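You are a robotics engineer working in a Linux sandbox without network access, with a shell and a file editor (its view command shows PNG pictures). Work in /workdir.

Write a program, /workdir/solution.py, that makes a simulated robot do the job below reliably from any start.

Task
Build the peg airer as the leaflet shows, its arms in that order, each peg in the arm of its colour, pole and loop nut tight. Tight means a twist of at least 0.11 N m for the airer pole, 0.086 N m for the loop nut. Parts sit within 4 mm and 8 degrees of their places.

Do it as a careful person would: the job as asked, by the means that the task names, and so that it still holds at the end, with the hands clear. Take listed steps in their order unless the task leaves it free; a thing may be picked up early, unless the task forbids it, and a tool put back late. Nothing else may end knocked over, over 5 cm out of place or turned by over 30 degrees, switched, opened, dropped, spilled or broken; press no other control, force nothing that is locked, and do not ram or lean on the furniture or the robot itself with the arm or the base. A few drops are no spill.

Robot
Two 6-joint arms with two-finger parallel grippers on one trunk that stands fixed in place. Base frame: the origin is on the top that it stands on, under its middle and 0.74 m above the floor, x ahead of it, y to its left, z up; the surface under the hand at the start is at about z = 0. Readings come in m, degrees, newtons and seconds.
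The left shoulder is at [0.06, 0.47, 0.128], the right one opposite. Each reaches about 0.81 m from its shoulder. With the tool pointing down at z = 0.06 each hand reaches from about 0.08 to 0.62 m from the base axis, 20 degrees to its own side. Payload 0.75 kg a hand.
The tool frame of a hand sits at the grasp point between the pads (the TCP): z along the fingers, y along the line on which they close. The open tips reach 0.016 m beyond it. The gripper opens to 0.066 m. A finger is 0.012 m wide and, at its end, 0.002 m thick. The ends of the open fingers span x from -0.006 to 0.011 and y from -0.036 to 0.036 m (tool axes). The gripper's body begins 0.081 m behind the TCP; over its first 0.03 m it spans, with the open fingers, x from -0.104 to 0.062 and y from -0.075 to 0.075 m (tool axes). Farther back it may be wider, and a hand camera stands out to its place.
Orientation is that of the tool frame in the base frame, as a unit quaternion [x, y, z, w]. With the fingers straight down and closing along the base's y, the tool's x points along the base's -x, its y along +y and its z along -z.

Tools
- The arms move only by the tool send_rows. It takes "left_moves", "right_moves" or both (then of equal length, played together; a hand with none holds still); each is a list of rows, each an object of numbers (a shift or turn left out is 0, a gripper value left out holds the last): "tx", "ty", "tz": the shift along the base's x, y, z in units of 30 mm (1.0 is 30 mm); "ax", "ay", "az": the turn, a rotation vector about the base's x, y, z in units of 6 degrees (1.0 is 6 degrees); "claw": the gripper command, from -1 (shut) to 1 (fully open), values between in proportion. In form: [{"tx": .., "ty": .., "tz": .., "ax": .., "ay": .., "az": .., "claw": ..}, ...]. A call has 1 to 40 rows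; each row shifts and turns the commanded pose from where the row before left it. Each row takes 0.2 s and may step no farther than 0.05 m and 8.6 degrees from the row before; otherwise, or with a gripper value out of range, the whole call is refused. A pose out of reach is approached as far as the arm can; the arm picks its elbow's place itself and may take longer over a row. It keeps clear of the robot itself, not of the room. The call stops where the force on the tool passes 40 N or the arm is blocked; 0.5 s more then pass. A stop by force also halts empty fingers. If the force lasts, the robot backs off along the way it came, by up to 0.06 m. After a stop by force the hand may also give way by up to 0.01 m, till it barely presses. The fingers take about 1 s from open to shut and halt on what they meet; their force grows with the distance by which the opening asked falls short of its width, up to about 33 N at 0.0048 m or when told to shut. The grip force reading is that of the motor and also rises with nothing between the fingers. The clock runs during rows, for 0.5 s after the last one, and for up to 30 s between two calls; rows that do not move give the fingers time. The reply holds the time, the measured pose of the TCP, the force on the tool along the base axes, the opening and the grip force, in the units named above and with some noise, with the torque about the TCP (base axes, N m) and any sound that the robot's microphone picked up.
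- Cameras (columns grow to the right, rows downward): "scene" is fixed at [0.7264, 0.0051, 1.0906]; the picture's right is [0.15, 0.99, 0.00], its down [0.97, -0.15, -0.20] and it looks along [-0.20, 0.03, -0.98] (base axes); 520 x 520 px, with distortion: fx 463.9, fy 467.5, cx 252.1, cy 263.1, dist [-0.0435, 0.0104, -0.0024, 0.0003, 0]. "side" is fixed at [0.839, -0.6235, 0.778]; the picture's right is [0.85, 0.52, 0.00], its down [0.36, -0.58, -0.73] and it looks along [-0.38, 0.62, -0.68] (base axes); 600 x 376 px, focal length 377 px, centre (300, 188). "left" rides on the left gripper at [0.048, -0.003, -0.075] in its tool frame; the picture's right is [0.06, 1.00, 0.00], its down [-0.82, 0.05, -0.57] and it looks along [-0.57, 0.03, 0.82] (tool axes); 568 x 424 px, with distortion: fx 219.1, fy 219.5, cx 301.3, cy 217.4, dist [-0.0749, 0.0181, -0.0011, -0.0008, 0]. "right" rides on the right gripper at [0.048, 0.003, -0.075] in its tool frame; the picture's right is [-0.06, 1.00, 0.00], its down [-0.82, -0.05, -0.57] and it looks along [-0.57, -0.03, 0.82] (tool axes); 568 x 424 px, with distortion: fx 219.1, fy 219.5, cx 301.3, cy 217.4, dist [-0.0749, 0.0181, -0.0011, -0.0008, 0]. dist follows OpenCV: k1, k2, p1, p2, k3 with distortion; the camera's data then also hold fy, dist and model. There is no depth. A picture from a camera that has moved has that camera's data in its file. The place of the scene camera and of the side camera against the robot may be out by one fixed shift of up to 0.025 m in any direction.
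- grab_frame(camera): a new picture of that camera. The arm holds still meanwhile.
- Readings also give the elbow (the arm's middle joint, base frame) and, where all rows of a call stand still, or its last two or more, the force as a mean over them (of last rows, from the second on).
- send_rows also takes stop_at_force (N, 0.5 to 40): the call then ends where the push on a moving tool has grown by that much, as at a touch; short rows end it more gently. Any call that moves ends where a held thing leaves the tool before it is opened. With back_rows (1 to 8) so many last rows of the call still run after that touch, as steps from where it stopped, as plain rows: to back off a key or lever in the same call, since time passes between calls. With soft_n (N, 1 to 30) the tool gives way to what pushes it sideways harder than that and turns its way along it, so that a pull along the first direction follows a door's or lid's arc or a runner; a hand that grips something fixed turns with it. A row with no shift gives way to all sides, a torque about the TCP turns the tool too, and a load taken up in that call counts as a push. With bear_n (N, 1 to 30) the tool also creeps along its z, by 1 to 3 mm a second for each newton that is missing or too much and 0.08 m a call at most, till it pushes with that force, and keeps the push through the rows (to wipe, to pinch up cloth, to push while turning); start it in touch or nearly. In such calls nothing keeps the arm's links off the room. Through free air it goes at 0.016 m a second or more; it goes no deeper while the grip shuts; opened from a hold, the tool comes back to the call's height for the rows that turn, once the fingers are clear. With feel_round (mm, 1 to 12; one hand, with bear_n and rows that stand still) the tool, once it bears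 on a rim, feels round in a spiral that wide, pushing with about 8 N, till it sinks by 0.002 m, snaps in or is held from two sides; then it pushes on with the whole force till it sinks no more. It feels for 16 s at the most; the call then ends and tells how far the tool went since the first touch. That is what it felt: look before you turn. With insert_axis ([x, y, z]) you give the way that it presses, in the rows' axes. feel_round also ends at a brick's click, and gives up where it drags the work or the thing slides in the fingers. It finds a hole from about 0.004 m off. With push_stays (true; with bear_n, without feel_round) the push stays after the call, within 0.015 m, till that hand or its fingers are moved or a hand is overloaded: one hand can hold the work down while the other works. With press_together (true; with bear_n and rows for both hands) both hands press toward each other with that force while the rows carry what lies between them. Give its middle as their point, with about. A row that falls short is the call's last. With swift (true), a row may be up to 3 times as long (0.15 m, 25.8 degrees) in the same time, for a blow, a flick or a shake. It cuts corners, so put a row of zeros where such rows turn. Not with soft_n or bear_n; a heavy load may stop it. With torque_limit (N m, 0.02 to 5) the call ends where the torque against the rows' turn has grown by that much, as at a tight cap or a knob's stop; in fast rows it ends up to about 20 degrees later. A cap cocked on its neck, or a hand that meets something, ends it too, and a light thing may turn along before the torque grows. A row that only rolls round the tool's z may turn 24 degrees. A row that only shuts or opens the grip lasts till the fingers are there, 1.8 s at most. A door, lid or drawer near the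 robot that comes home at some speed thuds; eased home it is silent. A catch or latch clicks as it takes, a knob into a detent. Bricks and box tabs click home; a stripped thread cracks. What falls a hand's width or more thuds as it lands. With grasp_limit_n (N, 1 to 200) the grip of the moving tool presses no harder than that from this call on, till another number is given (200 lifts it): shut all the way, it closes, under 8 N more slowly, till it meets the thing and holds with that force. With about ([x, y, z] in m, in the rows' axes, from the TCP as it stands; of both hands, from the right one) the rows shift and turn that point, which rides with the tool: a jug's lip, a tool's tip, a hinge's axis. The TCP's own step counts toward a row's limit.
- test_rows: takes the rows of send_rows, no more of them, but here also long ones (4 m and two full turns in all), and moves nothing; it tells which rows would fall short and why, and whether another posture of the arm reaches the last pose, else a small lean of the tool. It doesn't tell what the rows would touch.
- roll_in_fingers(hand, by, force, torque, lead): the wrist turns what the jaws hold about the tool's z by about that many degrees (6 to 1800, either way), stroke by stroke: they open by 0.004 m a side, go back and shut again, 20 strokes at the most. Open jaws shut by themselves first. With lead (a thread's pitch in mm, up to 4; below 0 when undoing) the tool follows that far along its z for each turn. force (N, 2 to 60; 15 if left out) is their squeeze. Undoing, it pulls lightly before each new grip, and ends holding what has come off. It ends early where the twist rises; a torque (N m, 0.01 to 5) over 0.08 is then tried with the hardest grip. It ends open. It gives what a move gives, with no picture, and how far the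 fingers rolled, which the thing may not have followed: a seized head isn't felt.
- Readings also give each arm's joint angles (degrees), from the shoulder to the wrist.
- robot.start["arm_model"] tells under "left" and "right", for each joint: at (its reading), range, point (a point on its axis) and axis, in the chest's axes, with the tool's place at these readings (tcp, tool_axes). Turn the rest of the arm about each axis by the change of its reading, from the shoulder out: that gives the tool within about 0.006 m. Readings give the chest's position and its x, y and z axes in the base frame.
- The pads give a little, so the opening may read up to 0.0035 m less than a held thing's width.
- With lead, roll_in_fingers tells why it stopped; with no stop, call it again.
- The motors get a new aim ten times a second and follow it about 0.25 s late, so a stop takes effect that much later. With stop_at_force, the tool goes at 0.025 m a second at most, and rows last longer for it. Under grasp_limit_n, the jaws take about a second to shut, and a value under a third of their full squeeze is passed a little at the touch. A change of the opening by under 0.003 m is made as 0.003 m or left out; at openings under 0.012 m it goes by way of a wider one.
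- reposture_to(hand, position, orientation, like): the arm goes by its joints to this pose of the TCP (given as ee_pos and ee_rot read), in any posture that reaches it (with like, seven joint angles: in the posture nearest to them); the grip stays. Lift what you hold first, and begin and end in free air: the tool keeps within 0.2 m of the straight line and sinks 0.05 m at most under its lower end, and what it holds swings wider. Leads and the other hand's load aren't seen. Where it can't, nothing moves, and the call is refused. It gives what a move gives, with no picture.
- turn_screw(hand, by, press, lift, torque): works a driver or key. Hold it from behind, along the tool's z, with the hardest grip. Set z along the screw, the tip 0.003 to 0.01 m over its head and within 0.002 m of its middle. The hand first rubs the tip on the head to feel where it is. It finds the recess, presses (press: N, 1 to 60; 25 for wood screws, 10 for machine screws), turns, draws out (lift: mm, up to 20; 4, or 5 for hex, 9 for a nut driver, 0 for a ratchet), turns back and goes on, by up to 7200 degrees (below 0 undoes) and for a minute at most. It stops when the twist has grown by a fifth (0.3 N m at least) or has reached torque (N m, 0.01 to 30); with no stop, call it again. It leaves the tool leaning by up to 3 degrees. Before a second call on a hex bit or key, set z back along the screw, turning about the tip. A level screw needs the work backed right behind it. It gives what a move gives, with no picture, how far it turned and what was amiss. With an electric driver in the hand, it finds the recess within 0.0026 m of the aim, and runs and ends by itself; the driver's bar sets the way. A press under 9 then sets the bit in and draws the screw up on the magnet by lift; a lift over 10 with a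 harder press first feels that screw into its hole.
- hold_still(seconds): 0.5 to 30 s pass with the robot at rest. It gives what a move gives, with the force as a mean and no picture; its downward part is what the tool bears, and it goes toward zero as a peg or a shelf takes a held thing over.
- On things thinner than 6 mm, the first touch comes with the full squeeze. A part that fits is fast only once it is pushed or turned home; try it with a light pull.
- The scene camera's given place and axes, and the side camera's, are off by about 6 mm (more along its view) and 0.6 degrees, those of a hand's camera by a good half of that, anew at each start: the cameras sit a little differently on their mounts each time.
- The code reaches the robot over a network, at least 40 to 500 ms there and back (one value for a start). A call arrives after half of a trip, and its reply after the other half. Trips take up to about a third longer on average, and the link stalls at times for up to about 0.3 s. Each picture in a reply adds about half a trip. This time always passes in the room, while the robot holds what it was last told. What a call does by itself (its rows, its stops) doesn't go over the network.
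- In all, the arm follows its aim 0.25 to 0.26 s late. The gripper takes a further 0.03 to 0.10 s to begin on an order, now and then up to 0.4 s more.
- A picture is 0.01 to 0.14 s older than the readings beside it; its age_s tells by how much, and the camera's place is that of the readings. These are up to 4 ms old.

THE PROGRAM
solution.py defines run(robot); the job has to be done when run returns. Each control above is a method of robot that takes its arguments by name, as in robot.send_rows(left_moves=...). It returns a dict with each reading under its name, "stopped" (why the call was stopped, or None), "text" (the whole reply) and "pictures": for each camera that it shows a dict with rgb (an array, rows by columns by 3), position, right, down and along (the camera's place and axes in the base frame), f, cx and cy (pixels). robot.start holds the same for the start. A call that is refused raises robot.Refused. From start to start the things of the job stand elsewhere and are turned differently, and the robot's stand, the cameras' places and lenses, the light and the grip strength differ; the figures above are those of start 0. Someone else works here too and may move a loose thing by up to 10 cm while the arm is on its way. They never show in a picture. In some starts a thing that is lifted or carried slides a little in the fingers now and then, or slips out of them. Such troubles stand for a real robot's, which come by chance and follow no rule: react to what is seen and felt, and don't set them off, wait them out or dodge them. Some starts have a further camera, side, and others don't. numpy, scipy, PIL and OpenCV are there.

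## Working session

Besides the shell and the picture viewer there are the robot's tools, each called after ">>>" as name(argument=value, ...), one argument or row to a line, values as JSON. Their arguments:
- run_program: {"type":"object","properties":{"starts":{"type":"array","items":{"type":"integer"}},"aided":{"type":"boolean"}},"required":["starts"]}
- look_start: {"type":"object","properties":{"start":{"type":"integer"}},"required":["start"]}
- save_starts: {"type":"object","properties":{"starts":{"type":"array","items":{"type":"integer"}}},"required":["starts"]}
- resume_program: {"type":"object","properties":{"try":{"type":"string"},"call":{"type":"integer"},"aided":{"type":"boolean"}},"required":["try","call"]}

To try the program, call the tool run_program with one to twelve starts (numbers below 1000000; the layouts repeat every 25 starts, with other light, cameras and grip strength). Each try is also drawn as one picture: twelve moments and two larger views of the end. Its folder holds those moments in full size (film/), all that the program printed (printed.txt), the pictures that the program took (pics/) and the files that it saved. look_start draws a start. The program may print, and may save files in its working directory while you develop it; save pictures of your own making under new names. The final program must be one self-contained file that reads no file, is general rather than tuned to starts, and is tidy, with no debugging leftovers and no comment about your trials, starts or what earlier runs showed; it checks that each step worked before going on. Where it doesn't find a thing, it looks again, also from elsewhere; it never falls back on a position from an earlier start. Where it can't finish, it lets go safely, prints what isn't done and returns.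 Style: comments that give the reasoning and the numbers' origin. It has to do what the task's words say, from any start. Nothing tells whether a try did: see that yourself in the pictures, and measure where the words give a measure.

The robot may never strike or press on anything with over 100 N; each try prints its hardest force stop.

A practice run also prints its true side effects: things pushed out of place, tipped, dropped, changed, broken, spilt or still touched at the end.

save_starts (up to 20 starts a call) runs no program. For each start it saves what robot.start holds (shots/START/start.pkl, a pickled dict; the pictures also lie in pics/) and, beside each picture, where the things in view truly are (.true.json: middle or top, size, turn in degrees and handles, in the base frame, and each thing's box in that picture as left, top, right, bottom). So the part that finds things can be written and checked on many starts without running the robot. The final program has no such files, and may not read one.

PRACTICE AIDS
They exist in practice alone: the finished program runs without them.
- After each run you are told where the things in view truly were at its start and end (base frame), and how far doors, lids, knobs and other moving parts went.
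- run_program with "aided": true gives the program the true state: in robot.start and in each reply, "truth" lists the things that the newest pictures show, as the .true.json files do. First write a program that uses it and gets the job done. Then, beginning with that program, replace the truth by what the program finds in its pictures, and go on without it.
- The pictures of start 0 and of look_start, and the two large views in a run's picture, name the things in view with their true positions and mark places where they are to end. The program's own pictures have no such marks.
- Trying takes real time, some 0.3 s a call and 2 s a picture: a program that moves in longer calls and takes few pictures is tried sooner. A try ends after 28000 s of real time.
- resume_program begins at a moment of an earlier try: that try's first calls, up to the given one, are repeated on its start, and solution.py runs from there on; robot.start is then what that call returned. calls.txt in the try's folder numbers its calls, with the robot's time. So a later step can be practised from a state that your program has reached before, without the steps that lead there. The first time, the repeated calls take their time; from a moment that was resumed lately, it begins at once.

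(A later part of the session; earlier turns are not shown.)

View /workdir/v/a.png

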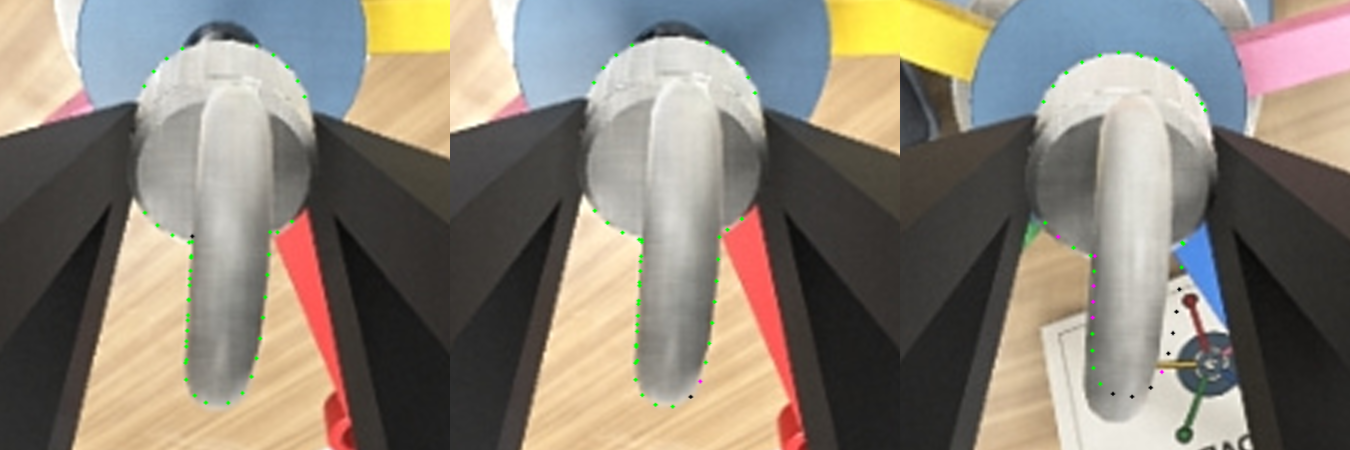

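```bash
cd /workdir && wc -l src/*.py && ls && ls tries 2>/dev/null | tail -15; cat /tmp/t29.py; cat /tmp/t27.py
```

```text
   444 src/a_core.py
   118 src/b_view.py
    89 src/c_calib.py
   252 src/d_shapes.py
   143 src/e_find.py
   362 src/f_plan.py
   875 src/g_job.py
  2283 total
cache
dev
pics
runs
shots
solution.py
src
src_v1
src_v2
src_v3
src_v4
src_v5
src_v6
src_v7
src_v8
src_v9
start0
v
exec(open('/workdir/dev/replay.py').read())
note=lambda *a:0
R=[r for r in pickle.load(open('/tmp/white.pkl','rb')) if r[4].split()[1] in sys.argv[1:]]
def one(i):
    global note_fit
    run,k,v,things,load,G=R[i]; J=Job.__new__(Job); J.scene=Scene(); J.G=G; J.scene.things=[Body(*t) for t in things]; a=v.arm
    b=a.load=next(t for t in J.scene.things if str(t)==load); J.look=lambda arm:v; sup=[]; g=a.gripped
    note_fit=lambda b,s,*x:sup.append(float(s))
    try: J.see_load(a)
    except Trouble: pass
    d=untwist(frame(-PAD)@a.held@inv(g)@frame(PAD))/np.repeat([MM,DEG],3); a.gripped=g
    return b.kind,run,k,sup[-1],d,err(J,v,b)
O=pmap(one,range(len(R)))
for kind in sys.argv[1:]:
    o=[x for x in O if x[0]==kind]; E=np.array([x[5][0] for x in o if x[5]]); D=np.array([x[4] for x in o])
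    print(kind,len(o),'support',np.percentile([x[3] for x in o],[0,10,50,90]).round(2),'err med',np.median(E,0),'p90',np.percentile(abs(E),90,axis=0),'d mean',D.mean(0).round(1),'sd',D.std(0).round(1))
    for x in o:
        if abs(x[4][4])>6 or norm(x[4][:3])>3.5: print('   ',x[1],x[2],round(x[3],2),x[4].round(1),x[5])
exec(open('/workdir/dev/replay.py').read())
run=sys.argv[1]; I=[]
for k in map(int,sys.argv[2:]):
    J,v=job_at(run,k); b=v.arm.load
    try: J.see_load(v.arm)
    except Trouble as t: print(t)
    I.append(matches(v,b,J.scene.things,3,450))
cv2.imwrite('v/a.png',np.hstack(I))
```

```bash
cd /workdir && grep -n "def \|^class " src/g_job.py src/e_find.py src/b_view.py
```

```text
src/g_job.py:24:def mirrored(arm, postures):
src/g_job.py:29:def upright(T):
src/g_job.py:33:def tight(torques):
src/g_job.py:42:class Job:
src/g_job.py:45:    def __init__(self, robot):
src/g_job.py:69:    def move(self, arm, q, alone=True):
src/g_job.py:80:    def look(self, arm):
src/g_job.py:86:    def survey(self):
src/g_job.py:125:    def search(self, body):
src/g_job.py:147:    def review(self, views, found):
src/g_job.py:159:    def hang(self, body):
src/g_job.py:165:    def refit(self, bodies, views, spread, pivot=None, moves=(), enough=0.33):
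src/g_job.py:187:    def place(self, body, base):
src/g_job.py:191:    def stand_airer(self, T):
src/g_job.py:196:    def in_sight(self, bodies, views):
src/g_job.py:199:    def see_airer(self, views):
src/g_job.py:218:    def see_bar(self, bar, views):
src/g_job.py:227:    def see_peg(self, peg, views):
src/g_job.py:239:    def inspect(self, views):
src/g_job.py:255:    def find_airer(self):
src/g_job.py:262:    def hover(self, arm, T, body, alone=True):
src/g_job.py:275:    def take(self, arm, body, way):
src/g_job.py:313:    def withdraw(self, arm):
src/g_job.py:323:    def let_go(self, arm):
src/g_job.py:336:    def see_load(self, arm):
src/g_job.py:354:    def carry(self, arm, goal, rise):
src/g_job.py:365:    def put_down(self, arm, pose):
src/g_job.py:381:    def set_back(self, arm):
src/g_job.py:391:    def unload(self, arm):
src/g_job.py:401:    def shift(self, body):
src/g_job.py:419:    def fetch(self, arm, body, goal):
src/g_job.py:449:    def insert(self, arm, base, offset):
src/g_job.py:494:    def persist(self, step, *arguments):
src/g_job.py:514:    def back_off(self, arm):
src/g_job.py:525:    def mount(self, arm, body, base):
src/g_job.py:541:    def drag_foot(self):
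src/g_job.py:575:    def clear_spot(self):
src/g_job.py:587:    def screw(self, body, stroke, whole):
src/g_job.py:637:    def turn_hub(self, bar, by):
src/g_job.py:664:    def fit_pole(self):
src/g_job.py:670:    def handy_pocket(self):
src/g_job.py:678:    def fit_hub(self, direction):
src/g_job.py:684:    def fit_bar(self, direction):
src/g_job.py:686:        def ahead(bar):
src/g_job.py:702:    def fit_nut(self):
src/g_job.py:707:    def reach_head(self, arm, peg, T, retreat, alone=True):
src/g_job.py:717:    def press_pair(self, peg):
src/g_job.py:764:    def check_peg(self, peg, views):
src/g_job.py:773:    def fit_peg(self):
src/g_job.py:782:    def pegs_to_do(self):
src/g_job.py:785:    def check_all(self):
src/g_job.py:810:    def straighten(self):
src/g_job.py:828:    def build(self):
src/g_job.py:852:    def finish(self):
src/g_job.py:869:def run(robot):
src/e_find.py:25:def layers(body, views, others, ground):
src/e_find.py:44:    def layer(height):
src/e_find.py:53:def grown(cells):
src/e_find.py:58:def slices(body, pose):
src/e_find.py:73:def find(body, views, others, low, high):
src/e_find.py:110:def read_leaflet(points, views):
src/b_view.py:11:def fingers(corners, width):
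src/b_view.py:16:def burnt(rgb):
src/b_view.py:21:class View:
src/b_view.py:24:    def __init__(self, arm, picture):
src/b_view.py:43:    def balanced(self, rgb):
src/b_view.py:47:    def colours(self, uv):
src/b_view.py:50:    def shows(self, uv):
src/b_view.py:53:    def place(self):
src/b_view.py:65:    def pixels(self, C):
src/b_view.py:73:    def project(self, P):
src/b_view.py:76:    def rays(self, uv):
src/b_view.py:82:def sample(image, uv):
src/b_view.py:98:def likeness(colour, rgb, graded=False):
```

```bash
cd /workdir && sed -n 1,450p src/g_job.py
```

```text
# ---------------------------------------------------------------- the job

# Postures of the left arm (the right one mirrors them) that keep the hand high above all things and show its half of
# the table and the leaflet. Every joint takes very different angles, so that its error can be told from the others'.
SURVEY = np.array([[0, -25, 110, 0, 85, 0], [-5, 15, 72, -25, 100, -60], [-12, 18, 58, 0, 100, -130],
                   [-10, 25, 55, 35, 110, 35], [-30, 25, 55, 15, 110, 85], [-45, 15, 68, -15, 75, 40],
                   [-45, 15, 65, 15, 70, 130], [-45, 10, 55, -5, 95, 140], [-28, 12, 70, 10, 70, 150],
                   [-8, 10, 75, 0, 85, 160], [-30, 5, 78, -10, 102, 110], [-20, -35, 125, 25, 72, 70.]])
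PARK = SURVEY[0]
TABLE = (0.15, -0.65), (0.8, 0.65)      # corners of the area that the hands reach

# Heights of each part over its final place: where it clears the airer, first meets it, and comes to rest on it.
# They follow from the shapes; pole and nut rest on the start of their threads, and a peg on its push fit.
Seat = collections.namedtuple('Seat', 'clear rim floor')
SEATS = {kind: Seat(*np.array(heights) * MM) for kind, heights in {
    'pole': (12, 12, 3.5), 'hub': (62, 62, 0), 'arm': (18, 18, 1), 'disc': (24, 24, 1),
    'nut': (12, 12, 6), 'peg': (64.5, 14.5, 11)}.items()}
HOVER = 12 * MM                         # more than a travelling arm ends off its aim
POCKET, RING = 22.5 * MM, 127.5 * MM    # from the pole to a bar's tongue, and from there to its ring


def mirrored(arm, postures):
    """Postures of the left arm, as they are for that arm."""
    return postures * [-arm.sign, 1, 1, -arm.sign, 1, -arm.sign]


def upright(T):
    return frame(T[:3, 3], rz(bearing(T[:3, 0])))


def tight(torques):
    """Whether a run of wrist torques (N m) shows a tight thread.

    The task asks for 0.11 at most. The joints' friction adds about 0.05 to a reading and noise as much again, so it
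    takes two readings near 0.26, or six over 0.19 where the fingers slip round first.
    """
    return np.mean(torques[-2:]) > 0.26 or min(torques[-6:]) > 0.19


class Job:
    """The build. The right hand fits the bars, from the tray on its side, and the left hand all else."""

    def __init__(self, robot):
        self.robot, self.scene = robot, Scene()
        self.left, self.right = self.arms = [Arm(robot, name, robot.start) for name in ('left', 'right')]
        self.left.other, self.right.other = self.right, self.left
        self.trays = [Body('parts tray', 'grey'), Body('arm tray', 'grey')]
        self.scene.rack = self.trays[0]
        self.foot, self.disc = Body('foot', 'slate'), Body('disc', 'slate')
        self.hub, self.pole, self.nut = [Body(kind, 'white') for kind in ('hub', 'pole', 'nut')]
        self.bars, self.pegs = [[Body(kind, colour) for colour in COLOURS] for kind in ('arm', 'peg')]
        self.mates = dict(zip(self.bars + self.pegs, self.pegs + self.bars))
        # Each part's final pose in the foot's frame; those of the bars and pegs come with the leaflet.
        self.places = {body: frame(Z * height * MM) for body, height in
                       ((self.foot, 0), (self.pole, 20), (self.hub, 110), (self.disc, 148), (self.nut, 160))}
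        self.leaflet = None
        self.built = [self.foot]
        self.loose = set()                      # set in, but not yet screwed down or pressed home
        self.askew = {}                         # bars out of line, and how far anticlockwise their rings are
        self.turned = collections.Counter()     # degrees that the pole and the nut have been screwed
        self.tries = collections.Counter()      # how often a peg has been pressed, or a bar straightened
        self.bound_for = frame()                # where a hand last travelled to
        self.mishaps = 0

    # ------------------------------------------------------------ moving and looking

    def move(self, arm, q, alone=True):
        """Brings the arm to that posture, clear of everything; unless they work together, the other arm parks first."""
        other = arm.other
        if q is None:
            raise Trouble(f'the {arm.name} arm does not reach')
        if alone and max(abs(other.q - PARK)[:3]) > 25:
            self.move(other, PARK, False)
        self.bound_for = arm.tool(q)
        with self.scene.imagining(present=[Limb(other, [other.q])]):
            arm.travel(self.scene.route(arm, q))

    def look(self, arm):
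        """A view from the arm's camera; empty fingers open first, to hide less."""
        if not arm.load and arm.width < OPEN - 3 * MM:
            arm.jaws(OPEN)
        return View(arm, self.robot.grab_frame(camera=arm.name)['pictures'][arm.name])

    def survey(self):
        """Calibrates the arms, reads the leaflet and finds every thing."""
        # The first pictures are taken at rest, so they give each camera's place on its tool.
        for arm in self.arms:
            View(arm, self.robot.start['pictures'][arm.name])
        for arm in self.arms[::-1]:
            arm.anchor()
            arm.travel([arm.q, PARK])
        views = []
        # If the leaflet isn't made out, the round is repeated a little to either side.
        for elsewhere in (0, 1, -1):
            for arm in self.arms[::-1]:
                for q in mirrored(arm, SURVEY + elsewhere * np.array([4, 0, 0, 0, 0, 12])):
                    arm.travel([arm.q, q])
                    views.append(self.look(arm))
            self.leaflet, order = read_leaflet(calibrate(self.arms, views), views)
            if order:
                break
        else:
            raise Trouble('the leaflet cannot be read')
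        for parts, out, height in ((self.bars, POCKET, 116 * MM), (self.pegs, POCKET + RING, 83.5 * MM)):
            parts.sort(key=lambda part: order.index(part.colour))
            self.places.update({part: frame(R=rz(72 * k)) @ frame([out, 0, height]) for k, part in enumerate(parts)})
        things = self.scene.things = [self.leaflet]
        left, right = [[view for view in views if view.arm is arm] for arm in self.arms]
        # Each thing is first looked for on the side where it is laid out, the larger ones before the smaller.
        for bodies, pictures, low, high in (([self.foot], views, (0.25, -0.25), (0.7, 0.25)),
                                            ([self.trays[1], *self.bars], right, (0.25, -0.65), (0.78, 0)),
                                            ([self.trays[0], self.hub, self.pole, self.nut, self.disc, *self.pegs],
                                             left, (0.22, 0), (0.78, 0.62))):
            for body in bodies:
                if not find(body, pictures, things, low, high):
                    self.search(body)
                self.hang(body)
                things.append(body)
        # The pole stands on a pin of its tray, on which nothing may be set down later.
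        pin = apply(inv(self.trays[0].T), self.pole.T[:3, 3]) / MM
        self.trays[0].solids.append(Block(pin - [5, 5, 4], pin + [5, 5, 12]))

    def search(self, body):
        """Looks for a thing that is not where it was, from the nearer arm's survey postures first."""
        note('SEARCH', body)
        last = np.array([0.45, 0, 0]) if body.T is None else body.T[:3, 3]
        views = []
        for arm in sorted(self.arms, key=lambda arm: norm(arm.shoulder - last)):
            # The best view of the last known place has it 0.2 m ahead, and above the fingers in the picture.
            for q in sorted(mirrored(arm, SURVEY),
                            key=lambda q: norm(apply(inv(arm.camera(q)), last * [1, 1, 0]) - [0, -0.08, 0.2])):
                try:
                    self.move(arm, q)
                except Trouble:
                    continue
                views.append(self.look(arm))
                if len(views) % 4 == 0 and (body in self.built[1:] and self.refit([body], views, (3, 3, 3, 2, 2, 4))
                                            or find(body, views, self.scene.things, *TABLE)):
                    spy('found', body)
                    body.strayed = False
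                    self.review(views, body)
                    return views
        raise Trouble(f'the {body} is nowhere to be seen')

    def review(self, views, found):
        """Where one loose thing has moved, others may have, too: these are found anew as far as the views show them."""
        loads = [arm.load for arm in self.arms]
        for body in self.scene.things:
            loose = body not in (self.leaflet, found, *loads, *self.built)
            if loose and sum(self.in_sight([body], [view]) for view in views) > 1:
                if not self.refit([body], views, (3, 3, 0.5, 0.3, 0.3, 2), enough=0.4):
                    body.strayed = not find(body, views, self.scene.things, *TABLE)
                    note('  REVIEW', body, body.strayed); spy('', body)
            if body not in loads:
                self.hang(body)

    def hang(self, body):
        """A peg that is upright over a hole of the rack hangs in it, which gives its height."""
        for hole in self.scene.holes() if body.kind == 'peg' else ():
            if apart(body.T, hole)[0] < 0.014 and body.T[2, 2] > 0.98:
                body.T = frame([*body.T[:2, 3], hole[2, 3]])

    def refit(self, bodies, views, spread, pivot=None, moves=(), enough=0.33):
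        """Corrects the pose of bodies that move as one from the views, if these show them; tells whether they do.

        Unless the fit from the present pose is plainly right, each of the moves is tried as a start, too, and has to
        beat it by a margin. Chance alone gives a support of about 0.2.
        """
        before, fits = [body.T for body in bodies], []
        for move in (np.eye(4), *moves):
            for body, T in zip(bodies, before):
                body.T = move @ T
            support, count = fit(bodies, views, spread, self.scene.things, pivot, (14, 8, 5, 3, 2))
            margin = 0.13 * fits[0][2] if fits else 0
            fits.append(((support - 0.2) * count - margin, support, count, [body.T for body in bodies]))
            if fits[0][1] > 0.8:
                break
        _, support, _, poses = max(fits, key=first)
        note_fit(bodies, support, fits, pivot, poses, before)
        for body, T in zip(bodies, poses if support > enough else before):
            body.T = T
        spy('', bodies[-1])
        return support > enough

    def place(self, body, base):
        """The final place of a part, going by the pose of another part."""
        return upright(base.T @ inv(self.places[base]) @ self.places[body])

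    def stand_airer(self, T):
        """Puts all built parts in their places on a foot at T."""
        for body in self.built:
            body.T = shifted(T @ self.places[body], Z * (SEATS[body.kind].floor if body in self.loose else 0))

    def in_sight(self, bodies, views):
        return sum(len(body.outline(view, self.scene.things)[0]) for body in bodies for view in views) > 25

    def see_airer(self, views):
        """Measures where the airer stands and how it is turned; tells whether the views show it."""
        bars, turns = [bar for bar in self.bars if bar in self.built], np.arange(-180, 180, 2)
        # The hub may have spun by any amount, so the bars' colours vote on its turn before the outline is fitted.
        poses = np.array([self.foot.T @ frame(R=rz(turn)) for turn in turns])
        votes, spine = np.ones(len(turns)), np.linspace([20, 0, 28], [110, 0, 28], 10) * MM
        for bar, view in itertools.product(bars, views):
            uv = view.project([apply(T @ self.places[bar], spine) for T in poses])
            votes += np.sum(likeness(bar.colour, view.colours(uv)) * view.shows(uv), 1)
        best = np.argmax(votes * (1 - abs(turns) / 360))
        if bars: note('  votes', turns[best], votes[best], votes[90])
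        self.stand_airer(self.foot.T)
        core = [body for body in self.built if body.kind in ('foot', 'pole', 'hub')]
        # A bare hub looks the same every 72 degrees, so a few starts cover all its turns.
        moves = swings(self.foot.T, rz, (-24, -12, 12, 24, 36) if self.hub in core and not bars else [turns[best]])
        seen = self.refit(core + bars, views, (3, 3, 0, 0, 0, 4 * (self.hub in core)), None, moves)
        self.stand_airer(self.foot.T)
        return seen

    def see_bar(self, bar, views):
        """Measures where a bar's ring is; its peg goes along."""
        peg, before = self.mates[bar], bar.T
        seen = self.refit([bar], views, (2, 3, 1.5, 0.5, 0.5, 2), bar.T @ frame(RING * X),
                          swings(bar.T, rz, (-6, -3, 3, 6)))
        if peg in self.built:
            peg.T = bar.T @ inv(before) @ peg.T
        return seen

    def see_peg(self, peg, views):
        """Measures how high and how tilted a peg stands in its ring."""
        bar = self.mates[peg]
        if not self.see_bar(bar, views):
            return False
        peg.T = self.place(peg, bar)
        ring = peg.T @ frame(55 * MM * Z)
        # It may be part of the way home, rest on its push fit, or lean to any side with its clip caught on the ring.
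        caught = [ring @ frame(R=rz(side) @ ry(17)) @ frame([3 * MM, 0, 23 * MM]) @ inv(ring)
                  for side in range(0, 360, 45)]
        return self.refit([peg], views, (0.4, 0.4, 3, 4, 4, 0), ring, [frame(Z * up * MM) for up in (5, 11)] + caught)

    def inspect(self, views):
        """Checks that the airer is as it should be, as far as the views show it: above all its newest part."""
        if not self.see_airer(views) and self.in_sight([self.foot], views):
            self.foot.strayed = True
            raise Trouble('the airer is not where it was')
        for body in [body for body in self.built[:-1] if body.colour in COLOURS] + self.built[-1:]:
            place = body.T
            turns = (-3, 3) if body.colour in COLOURS else (-60, -30, 30, 60, 90) if body is self.nut else ()
            spread, moves = (1.5, 1.5, 3, 2, 2, 4), swings(self.foot.T, rz, turns)
            if self.in_sight([body], views) and not self.refit([body], views, spread, None, moves, 0.25):
                self.search(body)
            if apart(body.T, place)[0] > (0.025 if body.kind == 'peg' else 0.015):
                self.built.remove(body)
                raise Trouble(f'the {body} is not in its place')
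            body.T = place

    def find_airer(self):
        """Looks for the airer anew. Its round foot shows no turn, so the last known one is the best guess."""
        turn = self.foot.T[:3, :3]
        views = self.search(self.foot)
        self.foot.T = frame(self.foot.T[:3, 3], turn)
        self.inspect(views)

    def hover(self, arm, T, body, alone=True):
        """Brings the tool to T, over a part of the airer, and measures that part from there."""
        self.move(arm, arm.joints(T), alone)
        before, views = body.T, [self.look(arm)]
        self.see_airer(views)
        seen = (self.see_peg(body, views) if body.kind == 'peg' else
                self.refit([body], views, (2, 2, 0.5, 0.3, 0.3, 8), body.T @ GRIPS[body.kind][0].pose))
        if not seen or apart(body.T, before)[0] > 0.025:
            self.foot.strayed = True
            raise Trouble(f'the {body} is not where it was')

    # ------------------------------------------------------------ taking and placing

    def take(self, arm, body, way):
        """Closes the fingers on the body. False if it was not where it was thought to be."""
        _, turn, lean, spare, slanted, grip = way
        hold = grasp(grip, grip.turns[turn], grip.leans[lean])
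        planned = body.T @ hold
        retreat = grip.rise * (-planned[:3, 2] if slanted else Z)
        self.move(arm, arm.joints(shifted(planned, retreat)))
        views, body.glimpses = body.glimpses + [self.look(arm)], []
        # One view gives no depth, so the body is taken to be at its known height.
        tilt = 0.3 if body.T[2, 2] > 0.99 else 3
        if not self.in_sight([body], views[-1:]):
            arm.line(shifted(planned, 0.03 * unit(retreat)))
            views.append(self.look(arm))
        # A poor fit leads to a search; once that has borne the place out, less is asked of the next one.
        enough = 0.6 if body.colour == 'white' else 0.5 if body.kind == 'arm' else 0.4
        enough = max(enough - 0.08 * len(self.scene.shunned), 0.38)
        spread = 4, 4, 0.5 if len(views) == 1 else 2, tilt, tilt, 5
        if not self.refit([body], views, spread, frame((body.T @ grip.pose)[:3, 3]), enough=enough):
            self.scene.shunned.append(planned)
            self.search(body)
            return False
        T = body.T @ hold
        distance, angle = apart(T, planned)
        # The fingers may have only 4 mm to spare, so a larger correction needs a new plan.
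        if distance > 4 * MM or angle > 8:
            body.glimpses = views[-1:]
            return False
        arm.jaws(grip.width + 2 * spare)
        arm.retreat = retreat
        arm.line(shifted(T, unit(retreat) * MM))
        arm.settle(PAD, apply(T, PAD))
        off = apply(inv(arm.tool()) @ T, PAD) - PAD
        arm.pinch(body, grip.width)
        arm.load, arm.grip, arm.chances, arm.source = body, grip, 0, apply(arm.tool(), PAD)
        # Shutting centres the body between the fingers, but not along the pads.
        arm.gripped = arm.held = frame(off * [1, 0, 1]) @ inv(hold)
        return True

    def withdraw(self, arm):
        """Takes the hand back to free air; a rise starts with the shoulder alone, or its lag would drag the hand
        sideways.
        """
        retreat, arm.retreat = arm.retreat, None
        T = shifted(arm.tool(), retreat)
        if retreat[2] > 0.4 * norm(retreat):
            arm.sink(-6 * MM)
        arm.line(arm.raised(T, 0) if arm.joints(T, 0.6) is None else T)

    def let_go(self, arm):
        """Opens just enough to miss the neighbours, and withdraws.

        The nut's loop is 36 mm wide and needs more, and a finger that is underneath the load is drawn out sideways.
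        """
        body, arm.load = arm.load, None
        body.T = arm.tool() @ arm.held
        underneath = abs(arm.tool()[2, 1]) > 0.6
        if underneath:
            arm.retreat, body.T, body.strayed = -0.045 * arm.tool()[:3, 2], settled(body, body.T), True
        arm.jaws(OPEN if underneath else 48 * MM if body is self.nut else arm.grip.width + 8 * MM)
        self.withdraw(arm)

    def see_load(self, arm):
        """Measures how the load sits in the fingers, where it may have slid down or swung about the pads."""
        view, body = self.look(arm), arm.load
        tool = arm.tool(view.q)
        body.T, pads = tool @ arm.gripped, tool @ frame(PAD)
        spread = 2, 0.7, 2, 1, 4, 1
        if not self.refit([body], [view], spread, pads, swings(pads, ry, (-12, 12)), 0.3):
            # A long slide runs nearly along the line of sight and is easily imagined, so it is only a second guess.
            slides = [frame((tool[:3, 1] * tool[2, 1] - Z) * d * MM) for d in (5, 10, 15)]
            self.refit([body], [view], spread, pads, slides + swings(pads, ry, (-48, -36, -24, -12, 12, 24, 36, 48)))
        arm.held = inv(tool) @ body.T
        distance, angle = apart(arm.gripped @ arm.grip.pose, arm.held @ arm.grip.pose)
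        if distance > 4 * MM or angle > 7:
            arm.gripped = arm.held
        if angle > 18:
            raise Trouble(f'the {body} has swung in the fingers')
        return view

    def carry(self, arm, goal, rise):
        """Brings the load to that height over the handiest of the goal's look-alike turns, and returns that one."""
        body = arm.load
        goals = [goal @ frame(R=rz(turn)) for turn in range(0, 360, PERIOD[body.kind])]
        tools = [shifted(T, 6 * MM * Z) @ inv(arm.held) for T in goals]
        costs = self.scene.costs(arm, tools, [rise * Z] * len(goals), arm.grip.width + 8 * MM, lenient=True)
        if costs.min() == np.inf:
            raise Trouble(f'the {body} cannot be placed as it is held')
        self.move(arm, arm.joints(shifted(tools[costs.argmin()], rise * Z)))
        return goals[costs.argmin()]

    def put_down(self, arm, pose):
        """Hangs the load in the rack or, by feel, lays it on the table."""
        body, rack = arm.load, self.scene.rack
        if body.kind == 'peg' and pose[2, 2] > 0.9 and pose[2, 3] > 8 * MM:
            offset = self.insert(arm, rack, inv(rack.T) @ pose)
            self.let_go(arm)
            body.T = rack.T @ offset
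        else:
            pose = self.carry(arm, pose, 0.03)
            self.see_load(arm)
            arm.retreat = 0.04 * Z
            arm.line(shifted(pose, 3 * MM * Z) @ inv(arm.held))
            place = apply(pose @ inv(arm.held), PAD)
            arm.seat(PAD, place, rim=1, floor=place[2], press=4 * MM, widest=-1)     # no rim to find, so no circling
            self.let_go(arm)

    def set_back(self, arm):
        """Lowers a load that the fingers caught again higher up onto what broke its fall, and lets it go."""
        here, place = apply(arm.tool(), PAD), arm.source
        if norm((here - place)[:2]) > 0.02:
            place = np.r_[here[:2], place[2]]
        arm.grip, arm.chances, arm.load.strayed = arm.grip._replace(width=arm.width), 0, True
        arm.retreat = arm.grip.rise * Z
        arm.seat(PAD, place, place[2], place[2], 5 * MM, 3.5 * MM)
        self.let_go(arm)

    def unload(self, arm):
        """Sets the load down on the first free place that suits the way it is held."""
        scene, body = self.scene, arm.load
        holes = scene.free_holes(body) if body.kind == 'peg' and arm.chances > -2 else []
        places = [poses for rest in STOPS[body.kind] for poses in scene.free_places(body, [arm], rest)]
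        for pose in itertools.chain(holes, *places):
            if scene.costs(arm, [shifted(pose, 6 * MM * Z) @ inv(arm.held)], [0.08 * Z], arm.width + 0.01)[0] < np.inf:
                return self.put_down(arm, pose)
        raise Trouble(f'there is no safe place for the {body}')

    def shift(self, body):
        """Moves a loose part away, to where it can be taken for its place: a peg, for even the farthest ring."""
        spot, rise = self.scene.canopy.T[:3, 3], SEATS[body.kind].clear + HOVER
        arms, turn = (self.arms[::-1], 270) if body.kind == 'arm' else (self.arms, bearing(spot - self.left.shoulder))
        goal = frame(spot, rz(turn)) @ next(T for part, T in self.places.items() if part.kind == body.kind)
        for _ in range(3):
            if body.strayed:
                self.search(body)
            mounts = self.scene.mounts(arms[0], body, goal, rise)
            plan = self.scene.detour(arms, body, mounts, rise) or self.scene.detour(arms, body, mounts, rise, True)
            if not plan:
                break
            taker, way, stop = plan
            if self.take(taker, body, way):
                self.withdraw(taker)
                return self.put_down(taker, stop)
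        raise Trouble(f'the {body} cannot be moved out of the way')

    def fetch(self, arm, body, goal):
        """Gets the body into that arm's fingers in a way that suits the goal."""
        arms, rise = sorted(self.arms, key=lambda other: other is not arm), SEATS[body.kind].clear + HOVER
        for _ in range(8):
            if body.strayed:
                self.search(body)
            plan = self.scene.plan(arms, body, goal, rise)
            if not plan and any(then.min() < np.inf for _, then in self.scene.mounts(arm, body, goal, rise)):
                # It may be hemmed in. Pegs topple at a touch, so they are moved away rather than shaved past.
                gaps = {part: body.distance(apply(part.T, part.points)).min()
                        for part in self.places if part not in (body, *self.built)}
                near = sorted((part for part in gaps if gaps[part] < 0.03),
                              key=lambda part: (part.kind != 'peg', gaps[part]))
                if not near or near[0].kind != 'peg':
                    plan = self.scene.plan(arms, body, goal, rise, lenient=True)
                if not plan and near:
                    self.shift(near[0])
                    continue
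            if not plan:
                break
            taker, way, stop = plan
            if self.take(taker, body, way):
                taker.chances = 2 * (stop is None)
                self.withdraw(taker)
                if stop is None:
                    return
                self.put_down(taker, stop)
        body.strayed = True
        raise Trouble(f'the {body} cannot be picked up')

    def insert(self, arm, base, offset):
        """Sets the load in at its place, given in the frame of the base, and returns that place as it was turned."""
```

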